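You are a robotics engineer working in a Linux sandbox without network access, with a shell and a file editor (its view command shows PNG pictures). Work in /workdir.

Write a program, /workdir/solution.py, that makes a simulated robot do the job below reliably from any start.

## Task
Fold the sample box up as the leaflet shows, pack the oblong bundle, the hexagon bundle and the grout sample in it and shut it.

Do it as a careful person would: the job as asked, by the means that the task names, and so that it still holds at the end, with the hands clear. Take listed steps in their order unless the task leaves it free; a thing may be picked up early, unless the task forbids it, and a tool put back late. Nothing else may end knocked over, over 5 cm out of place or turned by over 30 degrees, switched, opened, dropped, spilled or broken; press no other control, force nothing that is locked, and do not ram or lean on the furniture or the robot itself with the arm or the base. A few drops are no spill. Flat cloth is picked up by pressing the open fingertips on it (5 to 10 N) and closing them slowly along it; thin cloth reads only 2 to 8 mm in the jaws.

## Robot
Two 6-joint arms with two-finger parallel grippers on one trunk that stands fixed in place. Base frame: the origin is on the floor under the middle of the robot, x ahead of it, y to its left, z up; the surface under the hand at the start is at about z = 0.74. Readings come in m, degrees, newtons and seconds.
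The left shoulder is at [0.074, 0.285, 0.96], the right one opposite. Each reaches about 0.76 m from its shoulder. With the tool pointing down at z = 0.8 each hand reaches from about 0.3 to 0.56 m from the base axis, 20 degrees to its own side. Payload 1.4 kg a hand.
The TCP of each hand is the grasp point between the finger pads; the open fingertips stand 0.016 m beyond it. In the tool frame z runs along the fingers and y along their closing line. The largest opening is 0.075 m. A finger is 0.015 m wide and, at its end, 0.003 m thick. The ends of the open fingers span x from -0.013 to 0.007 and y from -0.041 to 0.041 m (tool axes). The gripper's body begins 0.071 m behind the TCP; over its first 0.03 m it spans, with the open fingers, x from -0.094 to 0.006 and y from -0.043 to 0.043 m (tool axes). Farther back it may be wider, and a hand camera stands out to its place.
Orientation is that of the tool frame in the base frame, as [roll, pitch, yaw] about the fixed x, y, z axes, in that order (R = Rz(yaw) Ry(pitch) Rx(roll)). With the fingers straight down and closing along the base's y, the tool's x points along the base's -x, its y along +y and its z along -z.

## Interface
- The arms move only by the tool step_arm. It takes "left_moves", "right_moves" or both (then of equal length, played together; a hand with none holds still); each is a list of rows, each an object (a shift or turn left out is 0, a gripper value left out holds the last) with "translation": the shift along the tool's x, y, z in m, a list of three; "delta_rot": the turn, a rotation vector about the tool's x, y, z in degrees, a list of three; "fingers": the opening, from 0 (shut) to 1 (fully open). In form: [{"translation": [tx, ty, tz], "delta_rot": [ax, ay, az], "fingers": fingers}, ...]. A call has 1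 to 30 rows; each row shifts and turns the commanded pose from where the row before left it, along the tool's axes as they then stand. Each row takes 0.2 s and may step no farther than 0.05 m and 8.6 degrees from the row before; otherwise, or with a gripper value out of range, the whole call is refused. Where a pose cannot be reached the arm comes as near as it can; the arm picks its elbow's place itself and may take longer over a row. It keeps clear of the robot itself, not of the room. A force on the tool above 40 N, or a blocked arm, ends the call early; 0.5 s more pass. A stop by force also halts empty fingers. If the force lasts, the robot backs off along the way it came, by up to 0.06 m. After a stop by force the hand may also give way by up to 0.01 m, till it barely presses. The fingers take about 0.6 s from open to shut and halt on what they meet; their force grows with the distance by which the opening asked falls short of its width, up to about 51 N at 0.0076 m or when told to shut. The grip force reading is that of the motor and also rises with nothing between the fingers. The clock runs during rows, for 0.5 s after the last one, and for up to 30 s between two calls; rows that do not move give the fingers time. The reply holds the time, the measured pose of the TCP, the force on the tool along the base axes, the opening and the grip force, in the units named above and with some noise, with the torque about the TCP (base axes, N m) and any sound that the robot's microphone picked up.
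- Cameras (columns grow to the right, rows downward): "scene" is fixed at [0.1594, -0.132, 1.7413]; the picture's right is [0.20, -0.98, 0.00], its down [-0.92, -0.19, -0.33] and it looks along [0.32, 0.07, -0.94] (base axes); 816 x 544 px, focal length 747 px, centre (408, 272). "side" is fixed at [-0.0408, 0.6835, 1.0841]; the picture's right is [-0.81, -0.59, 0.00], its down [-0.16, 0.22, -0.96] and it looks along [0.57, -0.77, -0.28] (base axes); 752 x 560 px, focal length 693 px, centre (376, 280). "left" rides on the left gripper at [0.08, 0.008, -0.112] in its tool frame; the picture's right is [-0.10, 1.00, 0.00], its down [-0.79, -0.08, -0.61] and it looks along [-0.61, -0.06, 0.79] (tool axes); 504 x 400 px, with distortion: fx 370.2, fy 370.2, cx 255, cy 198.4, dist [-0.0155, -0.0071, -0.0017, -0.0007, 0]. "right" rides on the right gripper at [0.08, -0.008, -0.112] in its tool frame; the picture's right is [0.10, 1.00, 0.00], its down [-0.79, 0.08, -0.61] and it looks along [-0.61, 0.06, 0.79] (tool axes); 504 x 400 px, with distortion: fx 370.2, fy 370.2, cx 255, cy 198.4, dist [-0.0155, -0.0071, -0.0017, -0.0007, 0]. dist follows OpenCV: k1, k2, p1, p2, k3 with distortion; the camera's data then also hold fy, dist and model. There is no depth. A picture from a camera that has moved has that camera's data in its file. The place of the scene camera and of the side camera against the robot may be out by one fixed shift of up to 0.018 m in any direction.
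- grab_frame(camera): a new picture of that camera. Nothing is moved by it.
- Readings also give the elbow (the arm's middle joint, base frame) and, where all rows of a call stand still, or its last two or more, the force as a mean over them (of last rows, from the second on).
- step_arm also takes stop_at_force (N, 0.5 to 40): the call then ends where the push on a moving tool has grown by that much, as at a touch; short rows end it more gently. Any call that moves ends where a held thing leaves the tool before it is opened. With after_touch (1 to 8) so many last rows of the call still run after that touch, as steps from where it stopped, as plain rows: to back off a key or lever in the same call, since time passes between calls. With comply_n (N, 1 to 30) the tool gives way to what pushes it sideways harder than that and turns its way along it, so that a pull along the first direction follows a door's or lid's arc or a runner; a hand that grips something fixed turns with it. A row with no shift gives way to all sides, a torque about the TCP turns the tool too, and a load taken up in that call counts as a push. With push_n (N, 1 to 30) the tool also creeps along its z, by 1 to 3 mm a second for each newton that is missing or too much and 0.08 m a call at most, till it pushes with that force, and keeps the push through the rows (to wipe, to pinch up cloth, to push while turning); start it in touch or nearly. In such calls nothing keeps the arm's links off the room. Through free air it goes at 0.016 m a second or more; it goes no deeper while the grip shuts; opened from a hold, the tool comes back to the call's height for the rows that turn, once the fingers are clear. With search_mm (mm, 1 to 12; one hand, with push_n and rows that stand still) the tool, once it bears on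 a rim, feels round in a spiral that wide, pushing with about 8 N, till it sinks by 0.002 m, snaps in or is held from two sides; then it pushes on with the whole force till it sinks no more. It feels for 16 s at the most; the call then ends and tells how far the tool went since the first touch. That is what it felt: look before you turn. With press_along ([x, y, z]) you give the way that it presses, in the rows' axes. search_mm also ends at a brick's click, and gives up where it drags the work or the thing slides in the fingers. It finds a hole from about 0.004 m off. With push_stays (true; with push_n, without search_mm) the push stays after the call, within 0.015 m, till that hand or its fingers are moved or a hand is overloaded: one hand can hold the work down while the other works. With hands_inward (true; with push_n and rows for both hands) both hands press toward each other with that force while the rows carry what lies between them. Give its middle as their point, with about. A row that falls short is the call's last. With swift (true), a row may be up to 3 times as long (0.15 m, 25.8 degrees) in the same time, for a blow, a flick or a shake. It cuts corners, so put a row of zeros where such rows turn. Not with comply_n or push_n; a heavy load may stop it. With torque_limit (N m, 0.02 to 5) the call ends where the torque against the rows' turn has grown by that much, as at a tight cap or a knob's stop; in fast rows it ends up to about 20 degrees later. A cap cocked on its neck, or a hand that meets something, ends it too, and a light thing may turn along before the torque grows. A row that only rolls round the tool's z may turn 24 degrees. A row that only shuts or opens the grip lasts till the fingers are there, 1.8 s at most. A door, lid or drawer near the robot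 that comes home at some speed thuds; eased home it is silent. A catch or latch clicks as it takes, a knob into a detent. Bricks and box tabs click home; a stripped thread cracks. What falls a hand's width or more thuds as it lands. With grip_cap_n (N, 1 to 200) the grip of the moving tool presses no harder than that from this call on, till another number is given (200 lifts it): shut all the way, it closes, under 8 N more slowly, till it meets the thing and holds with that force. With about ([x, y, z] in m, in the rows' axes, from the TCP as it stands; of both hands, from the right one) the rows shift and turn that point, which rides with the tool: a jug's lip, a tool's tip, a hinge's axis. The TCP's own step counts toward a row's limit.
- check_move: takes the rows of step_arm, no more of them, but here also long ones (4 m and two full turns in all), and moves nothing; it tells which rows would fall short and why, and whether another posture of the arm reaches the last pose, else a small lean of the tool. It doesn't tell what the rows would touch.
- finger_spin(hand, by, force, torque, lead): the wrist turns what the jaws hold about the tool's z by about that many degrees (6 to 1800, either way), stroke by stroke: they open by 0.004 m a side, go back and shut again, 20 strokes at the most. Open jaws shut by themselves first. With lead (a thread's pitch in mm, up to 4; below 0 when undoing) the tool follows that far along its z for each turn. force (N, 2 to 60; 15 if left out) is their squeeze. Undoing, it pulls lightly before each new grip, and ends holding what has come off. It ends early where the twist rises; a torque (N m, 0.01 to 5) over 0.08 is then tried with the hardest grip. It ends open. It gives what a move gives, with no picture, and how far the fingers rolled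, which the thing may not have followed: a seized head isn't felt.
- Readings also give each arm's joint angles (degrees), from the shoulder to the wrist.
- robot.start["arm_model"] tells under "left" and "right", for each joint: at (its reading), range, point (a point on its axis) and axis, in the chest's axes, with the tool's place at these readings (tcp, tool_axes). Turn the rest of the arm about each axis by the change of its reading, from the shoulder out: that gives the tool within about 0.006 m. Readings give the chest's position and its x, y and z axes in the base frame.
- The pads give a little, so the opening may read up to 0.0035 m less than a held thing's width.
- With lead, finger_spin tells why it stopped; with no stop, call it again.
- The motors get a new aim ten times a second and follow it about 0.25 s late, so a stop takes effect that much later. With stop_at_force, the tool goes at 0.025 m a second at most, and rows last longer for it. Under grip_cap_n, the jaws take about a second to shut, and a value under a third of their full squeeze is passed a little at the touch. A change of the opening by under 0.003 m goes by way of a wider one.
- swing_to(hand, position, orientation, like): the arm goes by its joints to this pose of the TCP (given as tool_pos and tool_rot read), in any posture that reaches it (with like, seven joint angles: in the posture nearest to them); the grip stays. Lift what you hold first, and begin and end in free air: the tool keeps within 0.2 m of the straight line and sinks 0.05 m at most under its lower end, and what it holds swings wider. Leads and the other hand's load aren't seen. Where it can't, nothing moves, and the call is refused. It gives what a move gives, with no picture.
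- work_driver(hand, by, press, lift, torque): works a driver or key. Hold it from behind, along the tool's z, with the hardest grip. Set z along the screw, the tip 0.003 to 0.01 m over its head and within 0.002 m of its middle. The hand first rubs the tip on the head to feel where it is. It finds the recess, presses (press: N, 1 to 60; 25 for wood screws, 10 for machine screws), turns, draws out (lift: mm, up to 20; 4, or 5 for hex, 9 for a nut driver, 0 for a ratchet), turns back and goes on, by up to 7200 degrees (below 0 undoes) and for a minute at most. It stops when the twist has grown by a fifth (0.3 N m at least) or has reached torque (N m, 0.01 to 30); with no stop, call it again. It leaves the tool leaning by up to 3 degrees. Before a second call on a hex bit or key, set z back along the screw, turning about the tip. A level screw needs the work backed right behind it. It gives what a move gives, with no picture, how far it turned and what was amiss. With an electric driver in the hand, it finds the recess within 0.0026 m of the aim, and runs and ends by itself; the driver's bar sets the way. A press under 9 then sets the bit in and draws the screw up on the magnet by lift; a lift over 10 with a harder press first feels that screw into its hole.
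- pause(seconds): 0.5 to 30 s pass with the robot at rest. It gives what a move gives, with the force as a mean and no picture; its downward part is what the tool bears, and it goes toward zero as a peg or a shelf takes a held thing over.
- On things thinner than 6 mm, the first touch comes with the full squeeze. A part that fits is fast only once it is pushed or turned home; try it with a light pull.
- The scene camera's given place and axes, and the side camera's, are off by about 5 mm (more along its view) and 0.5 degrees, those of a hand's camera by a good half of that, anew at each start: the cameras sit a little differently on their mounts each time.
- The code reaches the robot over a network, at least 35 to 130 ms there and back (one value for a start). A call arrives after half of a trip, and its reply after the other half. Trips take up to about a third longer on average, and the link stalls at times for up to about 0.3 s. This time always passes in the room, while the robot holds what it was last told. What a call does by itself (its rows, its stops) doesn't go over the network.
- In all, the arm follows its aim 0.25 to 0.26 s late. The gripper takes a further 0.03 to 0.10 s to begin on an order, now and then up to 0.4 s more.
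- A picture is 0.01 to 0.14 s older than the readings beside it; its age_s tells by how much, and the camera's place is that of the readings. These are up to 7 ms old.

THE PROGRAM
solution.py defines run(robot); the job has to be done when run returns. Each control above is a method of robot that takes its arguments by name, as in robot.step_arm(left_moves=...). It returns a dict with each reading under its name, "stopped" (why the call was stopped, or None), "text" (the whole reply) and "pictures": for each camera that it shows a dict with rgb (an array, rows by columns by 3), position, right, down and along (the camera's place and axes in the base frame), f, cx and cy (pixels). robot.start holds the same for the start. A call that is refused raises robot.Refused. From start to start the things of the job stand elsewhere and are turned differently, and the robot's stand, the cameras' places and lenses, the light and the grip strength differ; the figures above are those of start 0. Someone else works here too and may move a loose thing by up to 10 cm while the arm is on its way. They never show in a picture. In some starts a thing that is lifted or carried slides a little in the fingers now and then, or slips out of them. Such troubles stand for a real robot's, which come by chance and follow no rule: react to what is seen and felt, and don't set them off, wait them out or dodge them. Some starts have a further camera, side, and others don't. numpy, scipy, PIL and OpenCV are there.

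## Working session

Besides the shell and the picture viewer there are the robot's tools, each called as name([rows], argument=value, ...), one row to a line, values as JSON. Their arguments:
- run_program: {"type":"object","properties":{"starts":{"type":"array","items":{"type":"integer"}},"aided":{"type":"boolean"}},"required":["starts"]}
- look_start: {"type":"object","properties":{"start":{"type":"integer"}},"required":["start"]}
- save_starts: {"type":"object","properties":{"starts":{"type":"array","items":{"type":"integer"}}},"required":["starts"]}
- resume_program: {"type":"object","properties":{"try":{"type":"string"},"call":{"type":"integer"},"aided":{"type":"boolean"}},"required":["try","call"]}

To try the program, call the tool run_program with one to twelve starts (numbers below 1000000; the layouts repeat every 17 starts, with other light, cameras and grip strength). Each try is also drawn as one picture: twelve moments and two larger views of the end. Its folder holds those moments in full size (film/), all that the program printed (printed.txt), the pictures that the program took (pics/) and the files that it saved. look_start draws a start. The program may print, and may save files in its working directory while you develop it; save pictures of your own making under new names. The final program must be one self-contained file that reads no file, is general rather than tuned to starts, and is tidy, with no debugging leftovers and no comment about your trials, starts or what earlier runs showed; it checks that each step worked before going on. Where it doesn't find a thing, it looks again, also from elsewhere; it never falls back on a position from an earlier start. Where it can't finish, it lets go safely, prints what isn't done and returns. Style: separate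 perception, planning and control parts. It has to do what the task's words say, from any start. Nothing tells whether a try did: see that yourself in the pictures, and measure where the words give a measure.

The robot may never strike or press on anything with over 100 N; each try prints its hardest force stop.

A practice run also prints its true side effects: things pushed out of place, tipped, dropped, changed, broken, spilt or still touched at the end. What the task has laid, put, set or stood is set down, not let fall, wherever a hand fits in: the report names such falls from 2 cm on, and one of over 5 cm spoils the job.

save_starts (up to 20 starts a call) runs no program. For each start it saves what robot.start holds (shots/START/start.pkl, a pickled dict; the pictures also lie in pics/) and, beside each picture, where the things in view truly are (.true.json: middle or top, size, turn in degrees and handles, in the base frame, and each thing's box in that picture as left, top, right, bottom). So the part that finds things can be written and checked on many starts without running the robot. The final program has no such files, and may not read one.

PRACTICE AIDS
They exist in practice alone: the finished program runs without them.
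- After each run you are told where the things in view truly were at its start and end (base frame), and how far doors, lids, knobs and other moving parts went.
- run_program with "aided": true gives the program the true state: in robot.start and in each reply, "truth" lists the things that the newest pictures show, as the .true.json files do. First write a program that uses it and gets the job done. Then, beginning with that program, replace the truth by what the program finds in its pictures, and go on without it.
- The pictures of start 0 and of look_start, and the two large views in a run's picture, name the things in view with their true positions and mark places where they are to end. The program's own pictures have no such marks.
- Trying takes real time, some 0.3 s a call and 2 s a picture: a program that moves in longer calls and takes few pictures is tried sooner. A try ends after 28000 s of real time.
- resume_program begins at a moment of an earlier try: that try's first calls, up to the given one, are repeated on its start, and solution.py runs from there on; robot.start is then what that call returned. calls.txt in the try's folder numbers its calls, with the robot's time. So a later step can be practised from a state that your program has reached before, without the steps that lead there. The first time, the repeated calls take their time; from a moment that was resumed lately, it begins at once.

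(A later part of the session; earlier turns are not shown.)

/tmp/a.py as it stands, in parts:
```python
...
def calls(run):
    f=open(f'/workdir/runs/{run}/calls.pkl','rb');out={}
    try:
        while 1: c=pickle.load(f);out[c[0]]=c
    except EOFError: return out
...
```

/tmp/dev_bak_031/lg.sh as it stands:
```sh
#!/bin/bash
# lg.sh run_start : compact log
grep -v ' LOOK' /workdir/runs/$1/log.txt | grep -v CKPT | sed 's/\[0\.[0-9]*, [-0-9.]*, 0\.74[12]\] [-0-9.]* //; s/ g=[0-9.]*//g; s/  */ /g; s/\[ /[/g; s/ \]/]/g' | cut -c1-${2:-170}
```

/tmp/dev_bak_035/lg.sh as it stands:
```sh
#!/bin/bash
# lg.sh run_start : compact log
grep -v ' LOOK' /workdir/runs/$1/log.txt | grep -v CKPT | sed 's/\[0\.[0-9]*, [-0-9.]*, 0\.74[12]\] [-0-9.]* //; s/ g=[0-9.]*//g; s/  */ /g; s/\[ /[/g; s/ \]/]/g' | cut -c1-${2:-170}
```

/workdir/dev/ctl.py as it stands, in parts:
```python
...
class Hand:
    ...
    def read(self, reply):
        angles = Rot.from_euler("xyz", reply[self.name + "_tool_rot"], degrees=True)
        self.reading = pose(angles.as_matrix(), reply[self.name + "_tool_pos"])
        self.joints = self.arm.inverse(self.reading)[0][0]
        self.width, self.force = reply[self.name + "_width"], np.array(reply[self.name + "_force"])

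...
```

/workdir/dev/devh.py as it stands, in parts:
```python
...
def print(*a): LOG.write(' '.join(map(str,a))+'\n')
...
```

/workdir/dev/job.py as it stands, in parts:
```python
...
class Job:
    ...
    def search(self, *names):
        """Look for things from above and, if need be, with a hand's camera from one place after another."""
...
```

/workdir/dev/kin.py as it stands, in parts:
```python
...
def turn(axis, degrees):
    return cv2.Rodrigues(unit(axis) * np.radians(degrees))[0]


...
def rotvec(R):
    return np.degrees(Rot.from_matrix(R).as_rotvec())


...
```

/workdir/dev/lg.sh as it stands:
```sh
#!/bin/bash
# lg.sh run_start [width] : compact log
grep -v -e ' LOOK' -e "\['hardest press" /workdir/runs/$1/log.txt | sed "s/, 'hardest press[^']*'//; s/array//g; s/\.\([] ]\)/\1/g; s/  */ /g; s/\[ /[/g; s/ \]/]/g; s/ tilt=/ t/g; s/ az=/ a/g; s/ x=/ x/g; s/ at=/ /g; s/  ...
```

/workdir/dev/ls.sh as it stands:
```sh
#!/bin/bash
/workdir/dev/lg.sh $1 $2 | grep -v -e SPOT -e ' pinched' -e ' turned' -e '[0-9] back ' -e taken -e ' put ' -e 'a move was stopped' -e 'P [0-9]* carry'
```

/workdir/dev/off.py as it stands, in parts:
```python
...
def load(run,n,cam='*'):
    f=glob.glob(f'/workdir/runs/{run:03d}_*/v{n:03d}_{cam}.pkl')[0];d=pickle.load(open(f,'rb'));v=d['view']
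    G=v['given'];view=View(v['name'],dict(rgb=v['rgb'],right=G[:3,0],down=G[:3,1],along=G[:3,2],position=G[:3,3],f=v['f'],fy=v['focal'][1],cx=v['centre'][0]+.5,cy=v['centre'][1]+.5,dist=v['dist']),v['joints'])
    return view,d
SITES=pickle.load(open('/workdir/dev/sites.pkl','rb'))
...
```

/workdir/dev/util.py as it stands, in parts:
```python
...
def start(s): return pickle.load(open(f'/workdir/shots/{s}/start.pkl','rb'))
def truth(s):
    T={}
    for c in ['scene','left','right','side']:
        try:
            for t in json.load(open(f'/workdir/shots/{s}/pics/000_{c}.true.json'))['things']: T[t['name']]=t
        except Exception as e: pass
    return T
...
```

View /workdir/start0/pics/000_side.png

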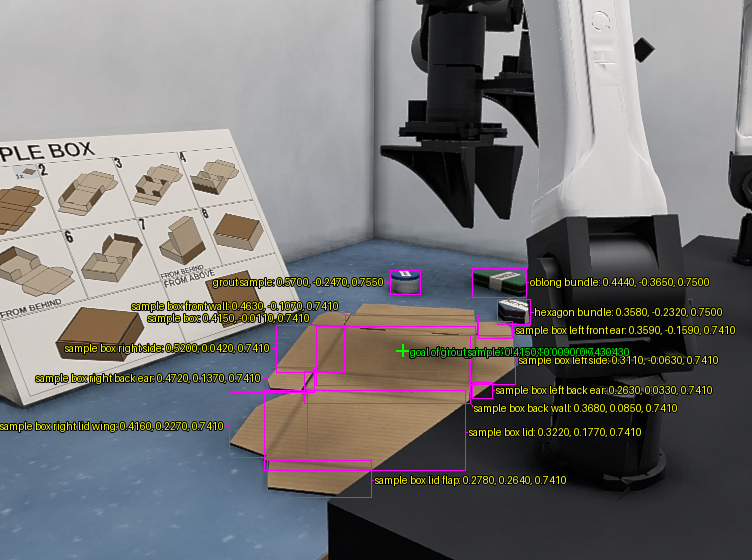

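View /workdir/start0/pics/000_scene.png

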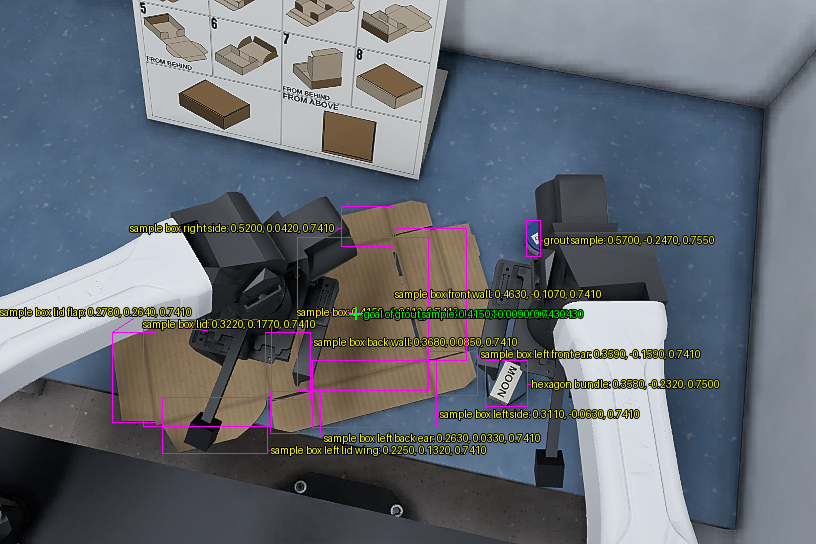

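```bash
cd /workdir; ls shots | head -40 | tr '\n' ' '; cat dev/off.py dev/sim.py dev/draw.py; python3 - <<'E'
import pickle,cv2,numpy as np
ims=[]
for s in range(17):
    st=pickle.load(open(f'/workdir/shots/{s}/start.pkl','rb'))
    im=cv2.resize(st['pictures']['scene']['rgb'],(490,326))[...,::-1].copy()
    cv2.putText(im,str(s),(5,25),0,1,(0,255,255),2);ims.append(im)
ims+= [ims[0]*0]*3
cv2.imwrite('/tmp/m.png',np.vstack([np.hstack(ims[i:i+4]) for i in range(0,20,4)]))
E
```

```text
0 1 10 11 12 13 14 15 16 2 3 4 5 6 7 8 9 import sys,glob,pickle;sys.path.insert(0,'/workdir/dev')
from util import *
for f in('kin','model','shape','see','place','plan','ctl'): exec(open(f'/workdir/dev/{f}.py').read())
np.set_printoptions(precision=1,suppress=True,linewidth=200)
class R_:pass
def rig0(s):
    r=R_();r.start=start(s%17);return Rig(r)
def load(run,n,cam='*'):
    f=glob.glob(f'/workdir/runs/{run:03d}_*/v{n:03d}_{cam}.pkl')[0];d=pickle.load(open(f,'rb'));v=d['view']
    G=v['given'];view=View(v['name'],dict(rgb=v['rgb'],right=G[:3,0],down=G[:3,1],along=G[:3,2],position=G[:3,3],f=v['f'],fy=v['focal'][1],cx=v['centre'][0]+.5,cy=v['centre'][1]+.5,dist=v['dist']),v['joints'])
    return view,d
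SITES=pickle.load(open('/workdir/dev/sites.pkl','rb'))
def scene0(s,at=None,free=False,**angles):
    rig=rig0(s);T=truth(s);t=T['sample box'];at=at or (*t['centre'][:2],t['yaw'])
    table,leaf=SITES[s];things={k:pose(turn(Z,T[k]['yaw']),T[k]['centre']) for k in ITEMS}
    if free: table=rectangle(0,1,-1,1);leaf=pose(p=(1.2,0,TABLE));things={}
    return Scene({h:rig.hands[h].arm for h in HANDS},np.array(rig.robot.start['pictures']['scene']['position']),table,leaf,things,pose(turn(Z,at[2]),[at[0],at[1],TABLE]),{**dict.fromkeys(CREASES,0.0),**{k.replace('_',' '):v for k,v in angles.items()}})
def say(o):
    if o is None: return '-'
    R=o.keys[1][:3,:3];return f"{o.hand[0]} c={o.cost:.2f} at={np.round(np.array(o.made_of[1] if isinstance(o.made_of,tuple) else o.made_of)*1000)} tilt={tilt_of(R):.0f} az={np.degrees(np.arctan2(-R[1,2],-R[0,2])):.0f} x={np.degrees(np.arctan2(R[1,0],R[0,0])):.0f}"
# offline walk through all steps: python3 dev/sim.py layouts...
exec(open('/workdir/dev/off.py').read())
import time
def fold_cost(c,over):
    def f(sc):
        l=plan_lift(sc,c)[0] if sc.angles[c]<5 else 0
        return l+plan_fold(sc,c,FOLDS[c].states({**sc.angles,c:max(14,sc.angles[c])},over,5))[0] if np.isfinite(l) else l
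    return f
def walk(s):
    sc=scene0(s);out=[];t0=time.time()
    def park(n):
        c,pick,put=plan_parking(sc,n)
        if pick: sc.things[n]=sc.box@put.made_of
        out.append('park %s %.1f %s'%(n[0],c,pick and (pick.hand[0],round(tilt_of(pick.keys[1])),*(sc.things[n][:2,3]*100).round().astype(int).tolist())))
    for n in sorted(ITEMS,key=lambda n:np.linalg.norm(sc.things[n][:2,3]-WORK_MIDDLE)):
        if np.linalg.norm(sc.things[n][:2,3]-WORK_MIDDLE)<.36: park(n)
    def do(w,f,good,**after):
        st=plan_stand(sc,w,f,good);tag=''
        if st is not None:
            g=standing(st)[0];tag='@%d,%d,%d%s'%(st[0]*100+.5,round(st[1]*100),st[2],'' if plan_slide(sc,g)[1] else '!2legs');sc.box=g
            for n in sc.things:
                if n in packed: sc.things[n]=g@packed[n]
        out.append('%s %.1f%s'%(''.join(x[0] for x in w.split()) if ' ' in w else w,f(sc),tag));sc.angles.update({k.replace('_',' '):v for k,v in after.items()})
    packed={}
    for c in sorted(('near','far'),key=lambda c:fold_cost(c,162)(sc)): do(c,fold_cost(c,162),2,**{c:87})
    for e in ('near front ear','far front ear','near back ear','far back ear'): do(e,lambda sc:plan_ear(sc,e)[0],1.5,**{e:85})
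    do('front',fold_cost('front',72),2,front=33,top=7,inner=12)
    do('roll',lambda sc:plan_roll(sc)[0],1,front=90,top=81,inner=98)
    for c in ('far wing','near wing'): do(c,fold_cost(c,162),2,**{c:98})
    do('flap',fold_cost('flap',172),1.6,flap=103)
    do('lid',lambda sc:plan_lid_lift(sc)[0],1.6,back=16,lid=2)
    do('back',fold_cost('back',92),2,back=48,lid=5)
    for n in ITEMS:
        c,pick,put=plan_packing(sc,n)
        if c>2.5: park(n);c,pick,put=plan_packing(sc,n)
        out.append('pack %s %.1f'%(n[0],c))
        if pick: sc.things[n]=sc.box@put.made_of;packed[n]=put.made_of
    do('shut',lambda sc:plan_shut(sc)[0],1.2)
    print(s,'%ds'%(time.time()-t0),'; '.join(out),flush=True)
if __name__=='__main__':
    for s in sys.argv[1:]: walk(int(s))
exec(open('/workdir/dev/off.py').read())
def panel(sc,title,boxes=None,S=330):
    im=np.full((330,380,3),255,np.uint8)
    P=lambda p:np.int32(np.stack([190-(np.array(p)[...,1]-0.05)*S,320-np.array(p)[...,0]*S],-1))
    cv2.fillPoly(im,[P(sc.table)],(250,225,200))
    cv2.fillPoly(im,[P(apply(sc.leaflet,at_height(rectangle(0,LEAFLET[0],-.21,.21),0)))],(150,150,150))
    cv2.fillPoly(im,[P(rectangle(-.1,.172,-.45,.45))],(90,90,90))
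    for k,(B,ang) in enumerate(boxes or [(sc.box,sc.angles)]):
        F=panel_frames(ang)
        for n,(*_,ring) in PANELS.items(): cv2.polylines(im,[P(apply(B@F[n],at_height(ring,0)))],True,[(0,90,180),(0,0,255),(200,0,200),(200,100,0),(0,0,0),(0,200,200)][k%6])
    for n,T in sc.things.items():
        a,b=ITEMS[n][:2]/2;cv2.fillPoly(im,[P(apply(T,at_height(rectangle(-a,a,-b,b),0)))],(0,140,0))
    for h in HANDS: cv2.circle(im,tuple(P(BASES[h]).tolist()),int(.48*S),(0,0,0))
    cv2.putText(im,title,(4,14),0,.5,(0,0,255));return im
def sheet(ims,cols=5):
    ims=ims+[np.zeros_like(ims[0])]*(-len(ims)%cols);cv2.imwrite('/tmp/m.png',np.vstack([np.hstack(ims[i:i+cols]) for i in range(0,len(ims),cols)]))
if __name__=='__main__': sheet([panel(scene0(s),str(s)) for s in range(17)])
```

View /tmp/m.png

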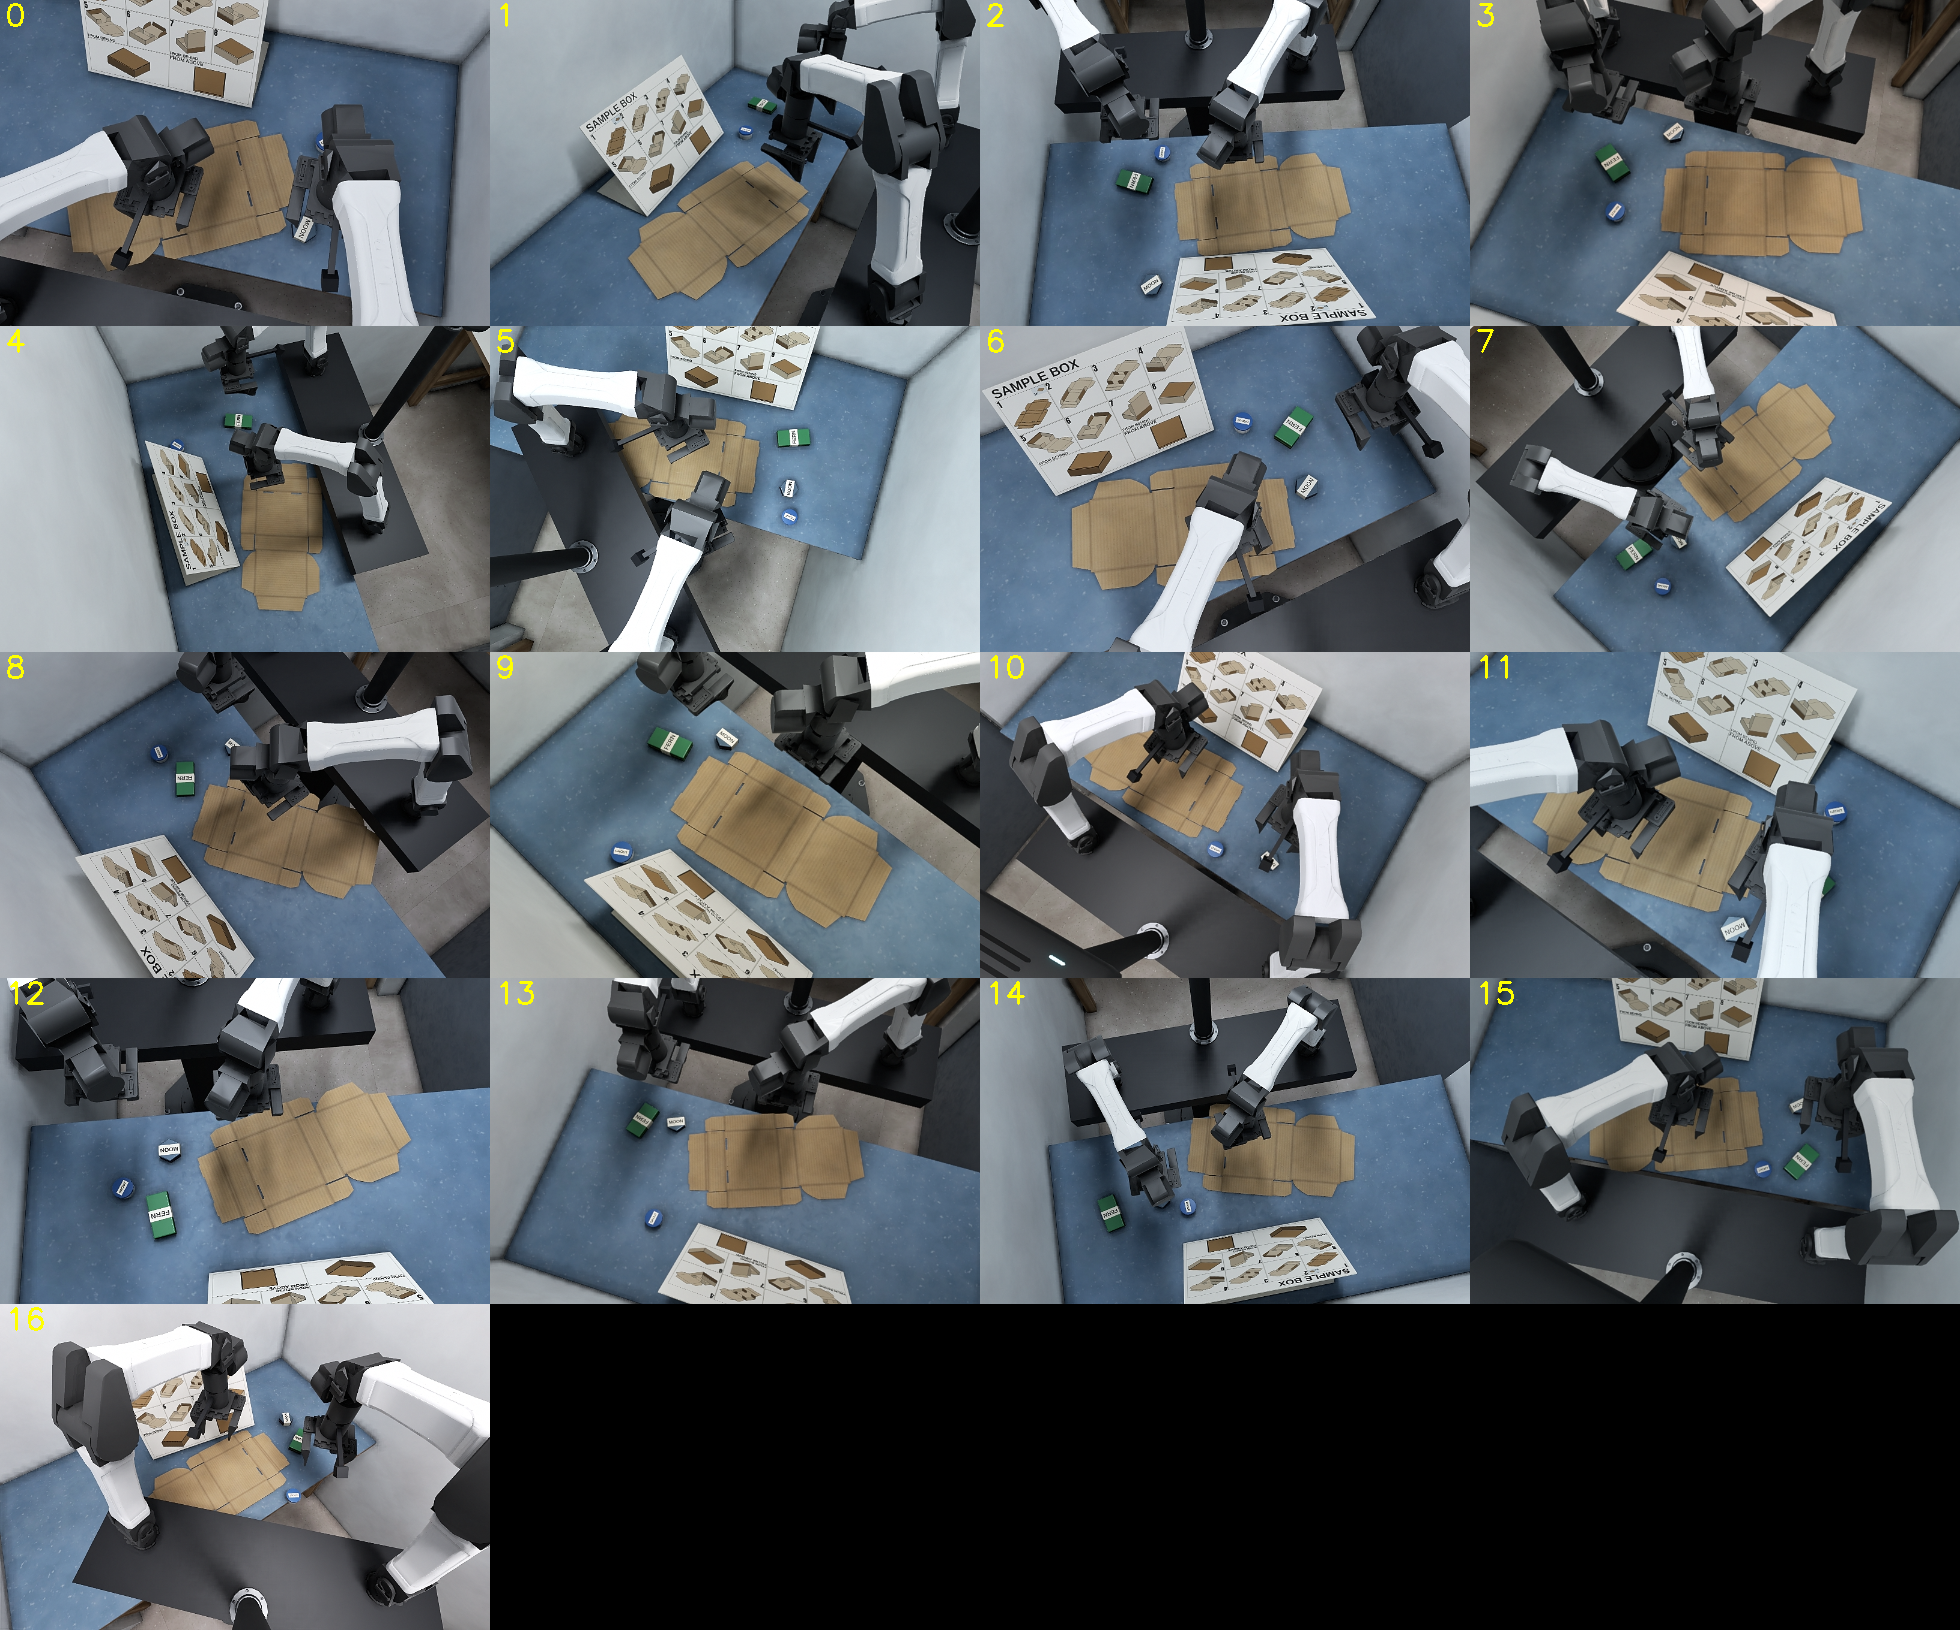

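```bash
cd /workdir; cat dev/util.py | head -30; cat > /tmp/w.py <<'E'
exec(open('/workdir/dev/draw.py').read().split("if __name__")[0])
def corner_of(table):
    rim=np.concatenate([np.linspace(a,b,int(np.linalg.norm(b-a)/0.01)+1,endpoint=False) for a,b in zip(table,np.roll(table,-1,0))])
    best=[]
    for yaw in np.arange(-45,46,1.):
        q=rim@turn(Z,yaw)[:2,:2]
        far,right,near=q[:,0].max(),q[:,1].min(),q[:,0].min()
        best.append((np.exp(-(np.min([far-q[:,0],q[:,1]-right,q[:,0]-near],0)/0.012)**2).sum(),yaw,far,right,near))
    return max(best)
for s in range(17):
    t,l=SITES[s];sc,yaw,far,right,near=corner_of(t)
    print(s,'score %.0f yaw %.0f far %.3f right %.3f near %.3f depth %.3f leaf yaw %.0f'%(sc,yaw,far,right,near,far-near,rotvec(l[:3,:3])[2]), 'box',(np.array(truth(s)['sample box']['centre'][:2])@turn(Z,yaw)[:2,:2]-[far,right])*100,truth(s)['sample box']['yaw']-yaw)
E
python3 /tmp/w.py
```

```text
import json,pickle,numpy as np,cv2
from PIL import Image
def start(s): return pickle.load(open(f'/workdir/shots/{s}/start.pkl','rb'))
def truth(s):
    T={}
    for c in ['scene','left','right','side']:
        try:
            for t in json.load(open(f'/workdir/shots/{s}/pics/000_{c}.true.json'))['things']: T[t['name']]=t
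        except Exception as e: pass
    return T
def proj(p,P):
    P=np.asarray(P,float)-np.array(p['position'])
    x=P@np.array(p['right']);y=P@np.array(p['down']);z=P@np.array(p['along'])
    x=x/z;y=y/z
    if 'dist' in p:
        k1,k2,p1,p2,k3=p['dist'];r=x*x+y*y;g=1+k1*r+k2*r*r+k3*r**3
        x,y=x*g+2*p1*x*y+p2*(r+2*x*x),y*g+p1*(r+2*y*y)+2*p2*x*y
    return np.stack([p['f']*x+p['cx'],p.get('fy',p['f'])*y+p['cy']],-1)
def ortho(p,c,yaw,ext,res=0.0005,z=0.743):
    u=np.arange(ext[0],ext[1],res);v=np.arange(ext[3],ext[2],-res)
    U,V=np.meshgrid(u,v);a=np.radians(yaw)
    P=np.stack([c[0]+U*np.cos(a)-V*np.sin(a),c[1]+U*np.sin(a)+V*np.cos(a),np.full(U.shape,z)],-1)
    q=proj(p,P).astype(np.float32)
    return cv2.remap(p['rgb'],q[...,0],q[...,1],cv2.INTER_CUBIC)
0 score 239 yaw 0 far 0.855 right -0.545 near 0.240 depth 0.615 leaf yaw 0 box [-44.   53.4] 27.0
1 score 240 yaw 0 far 0.910 right -0.545 near 0.290 depth 0.620 leaf yaw 2 box [-44.2  67.6] -18.0
2 score 242 yaw 0 far 0.860 right -0.495 near 0.235 depth 0.625 leaf yaw 0 box [-39.2  59.2] 4.0
3 score 175 yaw -1 far 0.812 right -0.443 near 0.187 depth 0.624 leaf yaw -6 box [-42.8  61.2] 15.0
4 score 235 yaw 1 far 0.771 right -0.503 near 0.142 depth 0.629 leaf yaw 6 box [-45.7  66.2] -19.0
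5 score 145 yaw 45 far 0.813 right -0.753 near 0.191 depth 0.622 leaf yaw 52 box [-46.9  59. ] 9.0
6 score 210 yaw 0 far 0.870 right -0.500 near 0.245 depth 0.625 leaf yaw 0 box [-46.5  53.2] -18.0
7 score 239 yaw 0 far 0.905 right -0.550 near 0.285 depth 0.620 leaf yaw -6 box [-46.2  69.3] -9.0
8 score 193 yaw 0 far 0.870 right -0.455 near 0.250 depth 0.620 leaf yaw 4 box [-47.5  56.3] 39.0
9 score 162 yaw 0 far 0.870 right -0.555 near 0.240 depth 0.630 leaf yaw 2 box [-43.9  55.4] 9.0
10 score 161 yaw 0 far 0.835 right -0.460 near 0.200 depth 0.635 leaf yaw 0 box [-46.5  68.6] 5.0
11 score 162 yaw 1 far 0.853 right -0.513 near 0.237 depth 0.616 leaf yaw 2 box [-41.6  58.2] 15.0
12 score 170 yaw 0 far 0.895 right -0.455 near 0.280 depth 0.615 leaf yaw 2 box [-45.3  63.2] 17.0
13 score 228 yaw 0 far 0.900 right -0.595 near 0.280 depth 0.620 leaf yaw 0 box [-46.1  58.8] 19.0
14 score 228 yaw -1 far 0.800 right -0.540 near 0.177 depth 0.622 leaf yaw 0 box [-48.2  62.3] -15.0
15 score 267 yaw 0 far 0.810 right -0.510 near 0.190 depth 0.620 leaf yaw 0 box [-45.1  56.1] 15.0
16 score 75 yaw 42 far 0.785 right -0.723 near 0.135 depth 0.650 leaf yaw 34 box [-43.8  58.2] 2.0
```

```bash
cd /workdir; ls runs/036_start9 | grep -v -e '^v[0-9]' -e '^o[0-9]' | tr '\n' ' '; ls runs/036_start9/pics | wc -l; wc -l runs/036_start9/calls.txt; stat -c '%y %n' runs/036_start9/log.txt runs/036_start9/v000_*.pkl; ls -la --time-style=full-iso runs/036_start9/v*.pkl | awk '{print $7,$9}' | sed -n '1~12p'; dev/ls.sh 036_start9 170
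```

```text
calls.pkl calls.txt film film.png log.txt pics printed.txt solution.py 366
686 runs/036_start9/calls.txt
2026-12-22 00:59:18.978327773 +0000 runs/036_start9/log.txt
00:35:10.080076792 runs/036_start9/v005_left.pkl
00:37:20.257167516 runs/036_start9/v054_left.pkl
00:40:03.685127164 runs/036_start9/v127_left.pkl
00:42:20.054831483 runs/036_start9/v182_right.pkl
00:45:09.026292149 runs/036_start9/v285_left.pkl
00:46:50.541276419 runs/036_start9/v328_right.pkl
00:49:14.344622694 runs/036_start9/v377_right.pkl
00:51:38.474657729 runs/036_start9/v420_right.pkl
00:53:44.939982380 runs/036_start9/v464_right.pkl
00:55:16.273246330 runs/036_start9/v512_right.pkl
00:59:18.939037402 runs/036_start9/v686_scene.pkl
DONE moving the samples aside 42 t=66 
P 42 lift near 0.05 l 0.05 [-72 55 3] t7 a106 x82 | -
 52 rolled 0 l: w=50.8 [-5 -1 6]
P 55 lift near 0.26 l 0.26 [-72 28 3] t13 a95 x81 | -
 65 rolled 0 l: w=64.5 [2 -4 4]
P 69 near 2.07 r 0.85 -55.0 t32 a-135 x-105 | l 0.47 [25 -25 3] t24 a90 x125
 85 over near=51 0 l: w=0.0 [5 -0 2] r: w=0.0 [4 4 1]
 117 over near=50 0 l: w=0.0 [1 -3 3] r: w=0.0 [7 11 4]
P 123 near 1.62 r 0.60 0.0 t24 a-135 x-85 | l 0.39 [25 30 3] t24 a60 x95
 150 over near=145 nbe=-24 nfe=-24 0 l: w=0.0 [5 1 3] r: w=0.0 [10 4 -1]
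DONE the near side 157 t=241 near=88 nfe=-15 nbe=-15
P 157 slide [37 2 30] 1 0.00 l 0.00 [-122 0 0] t2 a-180 x90 | -
P 169 lift far 0.31 l 0.31 [72 55 3] t7 a74 x98 | -
 179 rolled 0 l: w=50.9 [10 -3 8]
P 182 lift far 0.62 l 0.62 [72 55 3] t7 a74 x98 | -
 192 rolled 0 l: w=64.4 [5 -4 4]
P 196 far 0.89 l 0.53 55.0 t32 a45 x99 | r 0.22 [-25 30 3] t12 a-120 x-59
 >> 206 ['stopped in row 1 (left hand): FORCE at 40 N']
 218 over 0 l: w=0.0 [4 -3 -1] r: w=0.0 [6 -0 3]
 250 over far=98 0 l: w=0.0 [-10 -1 4] r: w=0.0 [2 0 3]
P 256 far 0.67 l 0.31 55.0 t24 a45 x154 | r 0.21 [-25 30 3] t12 a-120 x-59
 280 over far=147 fbe=-28 ffe=-28 0 l: w=0.0 [-5 -3 -3] r: w=0.0 [7 -1 2]
DONE the far side 287 t=446 near=86 nfe=-15 nbe=-15 far=88 ffe=-15 fbe=-16
P 287 near front ear 150 lead 0 0.68 r 0.25 [-121 -116 0] t3 a-180 x75 | l 0.00 [50 165 3] t0 a-180 x-150
DONE the near front ear 310 t=489 near=88 nfe=84 nbe=-15 far=88 ffe=-16 fbe=-16
P 310 slide [37 -1 10] 1 0.00 l 0.00 [-122 0 0] t2 a-180 x90 | -
P 324 far front ear 150 lead 0 1.04 r 0.88 [121 -116 0] t16 a-67 x-75 | l 0.00 [-50 110 3] t0 a-180 x-150
 >> 338 ['right OOR: row 3 (row 3: the arm would meet the other arm; short by 0.003 m and 5.0 degrees)']
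 >> 339 ['right OOR: row 1 (row 1: the arm would meet the other arm; short by 0.004 m and 1.0 degrees)']
DONE the far front ear 343 t=551 near=87 nfe=83 nbe=-15 far=80 ffe=116 fbe=-16
P 343 slide [37 2 0] 1 0.00 l 0.00 [-122 -55 0] t2 a-180 x90 | -
P 356 near back ear 150 lead 44 1.19 l 0.14 [-121 116 0] t18 a104 x-122 | r 0.07 [0 -165 3] t12 a-60 x-179
P 377 slide [39 2 -10] 1 0.52 r 0.52 [122 -55 0] t38 a-73 x-99 | -
P 390 near back ear 150 lead 44 1.50 l 0.47 [-121 108 0] t19 a111 x-123 | r 0.08 [-50 -165 3] t12 a-90 x151
 >> 392 ['stopped in row 5 (right hand): the held thing left the tool']
P 395 near back ear 150 lead 22 1.66 l 0.88 [-121 108 0] t21 a134 x-101 | r 0.12 [0 -165 3] t12 a-120 x150
DONE the near back ear 417 t=703 near=88 nfe=61 nbe=83 far=75 ffe=73 fbe=-15
P 417 slide [37 2 10] 1 0.00 l 0.00 [-122 0 0] t1 a-180 x90 | -
P 428 far back ear 150 lead 22 1.41 l 0.84 [121 116 0] t20 a50 x100 | r 0.07 [0 -110 3] t12 a180 x149
DONE the far back ear 448 t=771 near=87 nfe=61 nbe=83 far=88 ffe=73 fbe=84
P 448 lift front 0.21 r 0.21 [-15 -119 3] t7 a-164 x172 | -
 461 rolled 0 r: w=60.8 [2 -2 3]
P 465 lift front 0.72 r 0.72 [-15 -119 3] t13 a-175 x171 | -
 476 rolled 0 r: w=58.4 [7 -1 4]
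P 480 front 0.44 r 0.17 15.0 t16 a-90 x114 | l 0.25 [0 30 3] t12 a120 x-179
 503 over far=79 ffe=85 front=72 inner=35 near=76 nfe=84 top=13 0 l: w=0.1 [0 -1 1]
DONE the front wall 509 t=861 front=33 top=6 inner=22 near=76 nfe=77 nbe=83 far=79 ffe=73 fbe=84
P 509 roll 0.62 r 0.02 15.0 t22 a-90 x180 | l 0.25 [-40 40 3] t12 a60 x29
 546 tucked far=85 ffe=90 front=90 inner=116 near=85 nfe=90 top=26 0 l: w=0.1 [3 -2 1] r: w=27.2 [-0 0 -6]
 549 squeezed far=87 ffe=90 front=91 inner=124 near=87 nfe=90 top=55 0 l: w=0.1 [3 -1 1] r: w=8.3 [-1 -2 -10]
 550 capped 0 l: w=0.1 [3 -1 1] r: w=8.3 [-1 -1 -9]
 553 wiped far=88 ffe=90 front=90 inner=119 near=88 nfe=90 top=60 0 l: w=0.1 [3 -1 1] r: w=8.4 [-0 -1 -4]
 555 capped 0 l: w=0.1 [3 -1 1] r: w=8.6 [-1 -1 -8]
 558 wiped far=88 ffe=90 front=90 inner=119 near=88 nfe=90 top=61 0 l: w=0.1 [3 -1 1] r: w=8.6 [-1 -1 -4]
 560 capped 0 l: w=0.1 [3 -1 1] r: w=8.7 [-1 -1 -7]
 563 wiped far=88 ffe=90 front=90 inner=119 near=88 nfe=90 top=61 0 l: w=0.1 [3 -1 1] r: w=9.2 [2 0 2]
 567 open far=88 ffe=90 front=89 inner=110 near=88 nfe=90 top=52 0 l: w=0.1 [3 -1 1] r: w=29.5 [-1 -2 -4]
P 571 roll 0.28 r 0.07 0.0 t22 a-90 x180 | l 0.19 [0 60 3] t12 a-150 x-150
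 610 tucked front=54 inner=103 top=14 0 l: w=0.1 [1 1 1] r: w=48.7 [3 14 1]
 613 squeezed ffe=88 front=67 inner=104 near=92 nfe=120 top=14 0 l: w=0.1 [-0 -1 1] r: w=48.2 [3 -3 -17]
 >> 614 ['right OOR: row 2 (row 2: the arm would meet the other arm; short by 0.002 m and 3.0 degrees)']
 >> 615 ['right OOR: row 5 (row 5: the arm would meet the other arm; short by 0.016 m and 0.0 degrees)']
 >> 616 ['left OOR: row 4 (row 4: the arm would meet the other arm; short by 0.009 m and 0.0 degrees)']
P 618 roll 0.61 r 0.35 0.0 t23 a-72 x-177 | l 0.11 [-40 40 3] t12 a180 x-149
 660 tucked ffe=82 front=35 inner=86 nbe=80 nfe=82 top=33 0 l: w=0.1 [22 -23 1] r: w=64.6 [-7 9 2]
 663 squeezed ffe=92 front=24 inner=114 nbe=80 nfe=92 top=40 0 l: w=0.1 [23 -25 2] r: w=0.2 [-5 -0 -17]
 664 capped 0 l: w=0.1 [23 -25 2] r: w=0.2 [-5 -0 -17]
 667 wiped far=92 ffe=91 front=24 inner=127 nbe=80 nfe=90 top=44 0 l: w=0.1 [23 -25 2] r: w=0.2 [-4 2 -0]
 669 capped 0 l: w=0.1 [23 -25 2] r: w=0.2 [-2 0 -5]
 672 wiped far=92 ffe=90 front=25 inner=127 nbe=80 nfe=90 top=44 0 l: w=0.1 [23 -25 2] r: w=0.2 [-3 2 -1]
 674 capped 0 l: w=0.1 [23 -25 2] r: w=0.2 [-1 0 -5]
 677 wiped far=92 ffe=90 front=25 inner=128 nbe=80 nfe=90 top=43 0 l: w=0.1 [23 -25 2] r: w=0.2 [-3 2 2]
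 681 open front=14 inner=127 nbe=80 top=41 0 l: w=0.1 [23 -25 2] r: w=29.9 [-2 -4 -6]
DONE the inner wall 686 t=1055 front=30 top=24 inner=76 near=84 nfe=77 nbe=66 far=85 ffe=78 fbe=84
FAILURE the inner wallstat: cannot statx 'runs/036_start9/v000_*.pkl': No such file or directory
```

```bash
cd /workdir; cat > /tmp/l.py <<'E'
import pickle,glob,re,numpy as np
for d in sorted(glob.glob('runs/036_*')):
    C={}
    f=open(d+'/calls.pkl','rb')
    try:
        while 1:
            n,k,kw,r=pickle.load(f);C[n]=(k,kw,r)
    except Exception: pass
    plan=None
    for l in open(d+'/log.txt'):
        if l.startswith('PLAN') and ' lift ' in l: plan=l
        if 'CHECK' in l and 'rolled' in l:
            n=int(l.split()[1]);h='left' if 'left_moves' in C[n][1] else 'right'
            m=re.search(r'lift (\w+) \S+ (\w) .*tilt=(\d+) az=(\S+) x=(\S+)',plan)
            print(d[9:],n,*m.groups(),'w',*['%.1f'%(1000*C[i][2][h+'_width']) for i in (n-1,n)],'grip',*[C[i][2][h+'_finger_force'] for i in (n-1,n)],'Fz',*[C[i][2][h+'_force'][2] for i in (n-2,n-1,n)],l.split('miss=')[1].strip()[:16])
E
python3 /tmp/l.py
```

```text
start0 66 far l 7 74 98 w 67.9 49.6 grip 14.4 0.1 Fz 23.8 24.8 25.3 [ 9.  3. 10.]
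start0 82 far l 7 74 98 w 69.6 62.2 grip 13.7 8.8 Fz 23.0 25.2 24.4 [7. 1. 8.]
start0 137 near l 7 106 82 w 69.8 64.1 grip 12.8 8.6 Fz 24.2 25.6 23.6 [2. 1. 5.]
start0 418 front r 13 178 164 w 55.7 46.9 grip 9.4 0.1 Fz 26.2 28.8 26.4 [ 2. -2.  4.]
start1 64 near l 7 106 82 w 71.4 52.9 grip 14.6 0.1 Fz 21.3 24.8 23.6 [-4.  1. 10.]
start1 79 near l 7 106 82 w 69.8 61.3 grip 14.6 8.4 Fz 20.0 24.9 24.9 [ 4. -1.  7.]
start1 200 far l 7 74 98 w 68.9 61.0 grip 13.5 8.0 Fz 22.2 24.0 20.2 [ 3. -2.  7.]
start1 386 front r 24 171 164 w 56.4 47.5 grip 7.2 0.1 Fz 23.4 24.8 25.0 [5. 1. 7.]
start12 128 near l 7 106 82 w 69.3 53.9 grip 15.5 0.0 Fz 19.9 23.0 22.1 [-4. -1. 10.]
start12 141 near l 7 106 82 w 70.4 50.6 grip 11.0 6.3 Fz 20.4 24.8 22.3 [ 4. -4.  9.]
start12 223 far l 7 74 98 w 71.9 48.3 grip 12.2 0.1 Fz 21.6 23.1 21.4 [14. -4. 10.]
start12 239 far l 7 74 98 w 71.1 47.9 grip 14.8 0.0 Fz 21.8 23.3 20.3 [13. -3. 11.]
start12 253 far l 7 74 98 w 71.2 52.7 grip 14.4 3.2 Fz 23.5 23.7 16.8 [ 2. -6.  9.]
start3 91 near l 7 106 82 w 69.6 49.0 grip 14.3 0.0 Fz 23.1 26.3 21.9 [-5. -1.  7.]
start3 106 near l 7 106 82 w 70.5 54.2 grip 13.8 0.1 Fz 22.5 25.8 26.2 [-5. -1.  6.]
start3 121 near l 7 106 82 w 70.9 62.5 grip 12.7 5.9 Fz 22.2 25.9 21.7 [ 1. -3.  3.]
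start3 209 far l 7 74 98 w 71.7 54.7 grip 14.6 0.0 Fz 25.1 25.8 26.6 [11. -3.  7.]
start3 225 far l 7 74 98 w 71.8 51.2 grip 14.2 0.0 Fz 25.2 24.9 23.9 [12. -5.  8.]
start3 241 far l 7 80 105 w 71.9 64.5 grip 13.9 6.6 Fz 23.6 25.7 23.9 [ 4. -5.  4.]
start8 91 near l 7 106 82 w 71.1 57.8 grip 13.4 0.0 Fz 22.8 24.2 24.8 [-5. -1.  4.]
start8 105 near l 7 106 82 w 68.1 59.7 grip 14.6 7.2 Fz 23.5 24.9 25.9 [ 2. -2.  2.]
start8 170 far l 7 74 98 w 69.9 53.7 grip 14.8 0.1 Fz 23.4 24.3 20.7 [ 8. -5.  6.]
start8 185 far l 7 74 98 w 69.9 57.3 grip 13.9 3.8 Fz 24.0 24.9 15.4 [-1. -6.  4.]
start9 52 near l 7 106 82 w 70.2 50.8 grip 14.2 0.0 Fz 22.6 26.6 24.7 [-5. -1.  6.]
start9 65 near l 13 95 81 w 71.3 64.5 grip 15.4 7.3 Fz 22.2 25.8 25.9 [ 2. -4.  4.]
start9 179 far l 7 74 98 w 69.9 50.9 grip 11.7 0.0 Fz 23.1 22.6 23.3 [10. -3.  8.]
start9 192 far l 7 74 98 w 70.5 64.4 grip 14.2 6.5 Fz 22.9 24.4 23.2 [ 5. -4.  4.]
start9 461 front r 7 -164 172 w 70.0 60.8 grip 14.2 4.2 Fz 23.4 23.8 23.6 [ 2. -2.  3.]
start9 476 front r 13 -175 171 w 69.7 58.4 grip 12.1 6.5 Fz 22.1 23.1 26.0 [ 7. -1.  4.]
```

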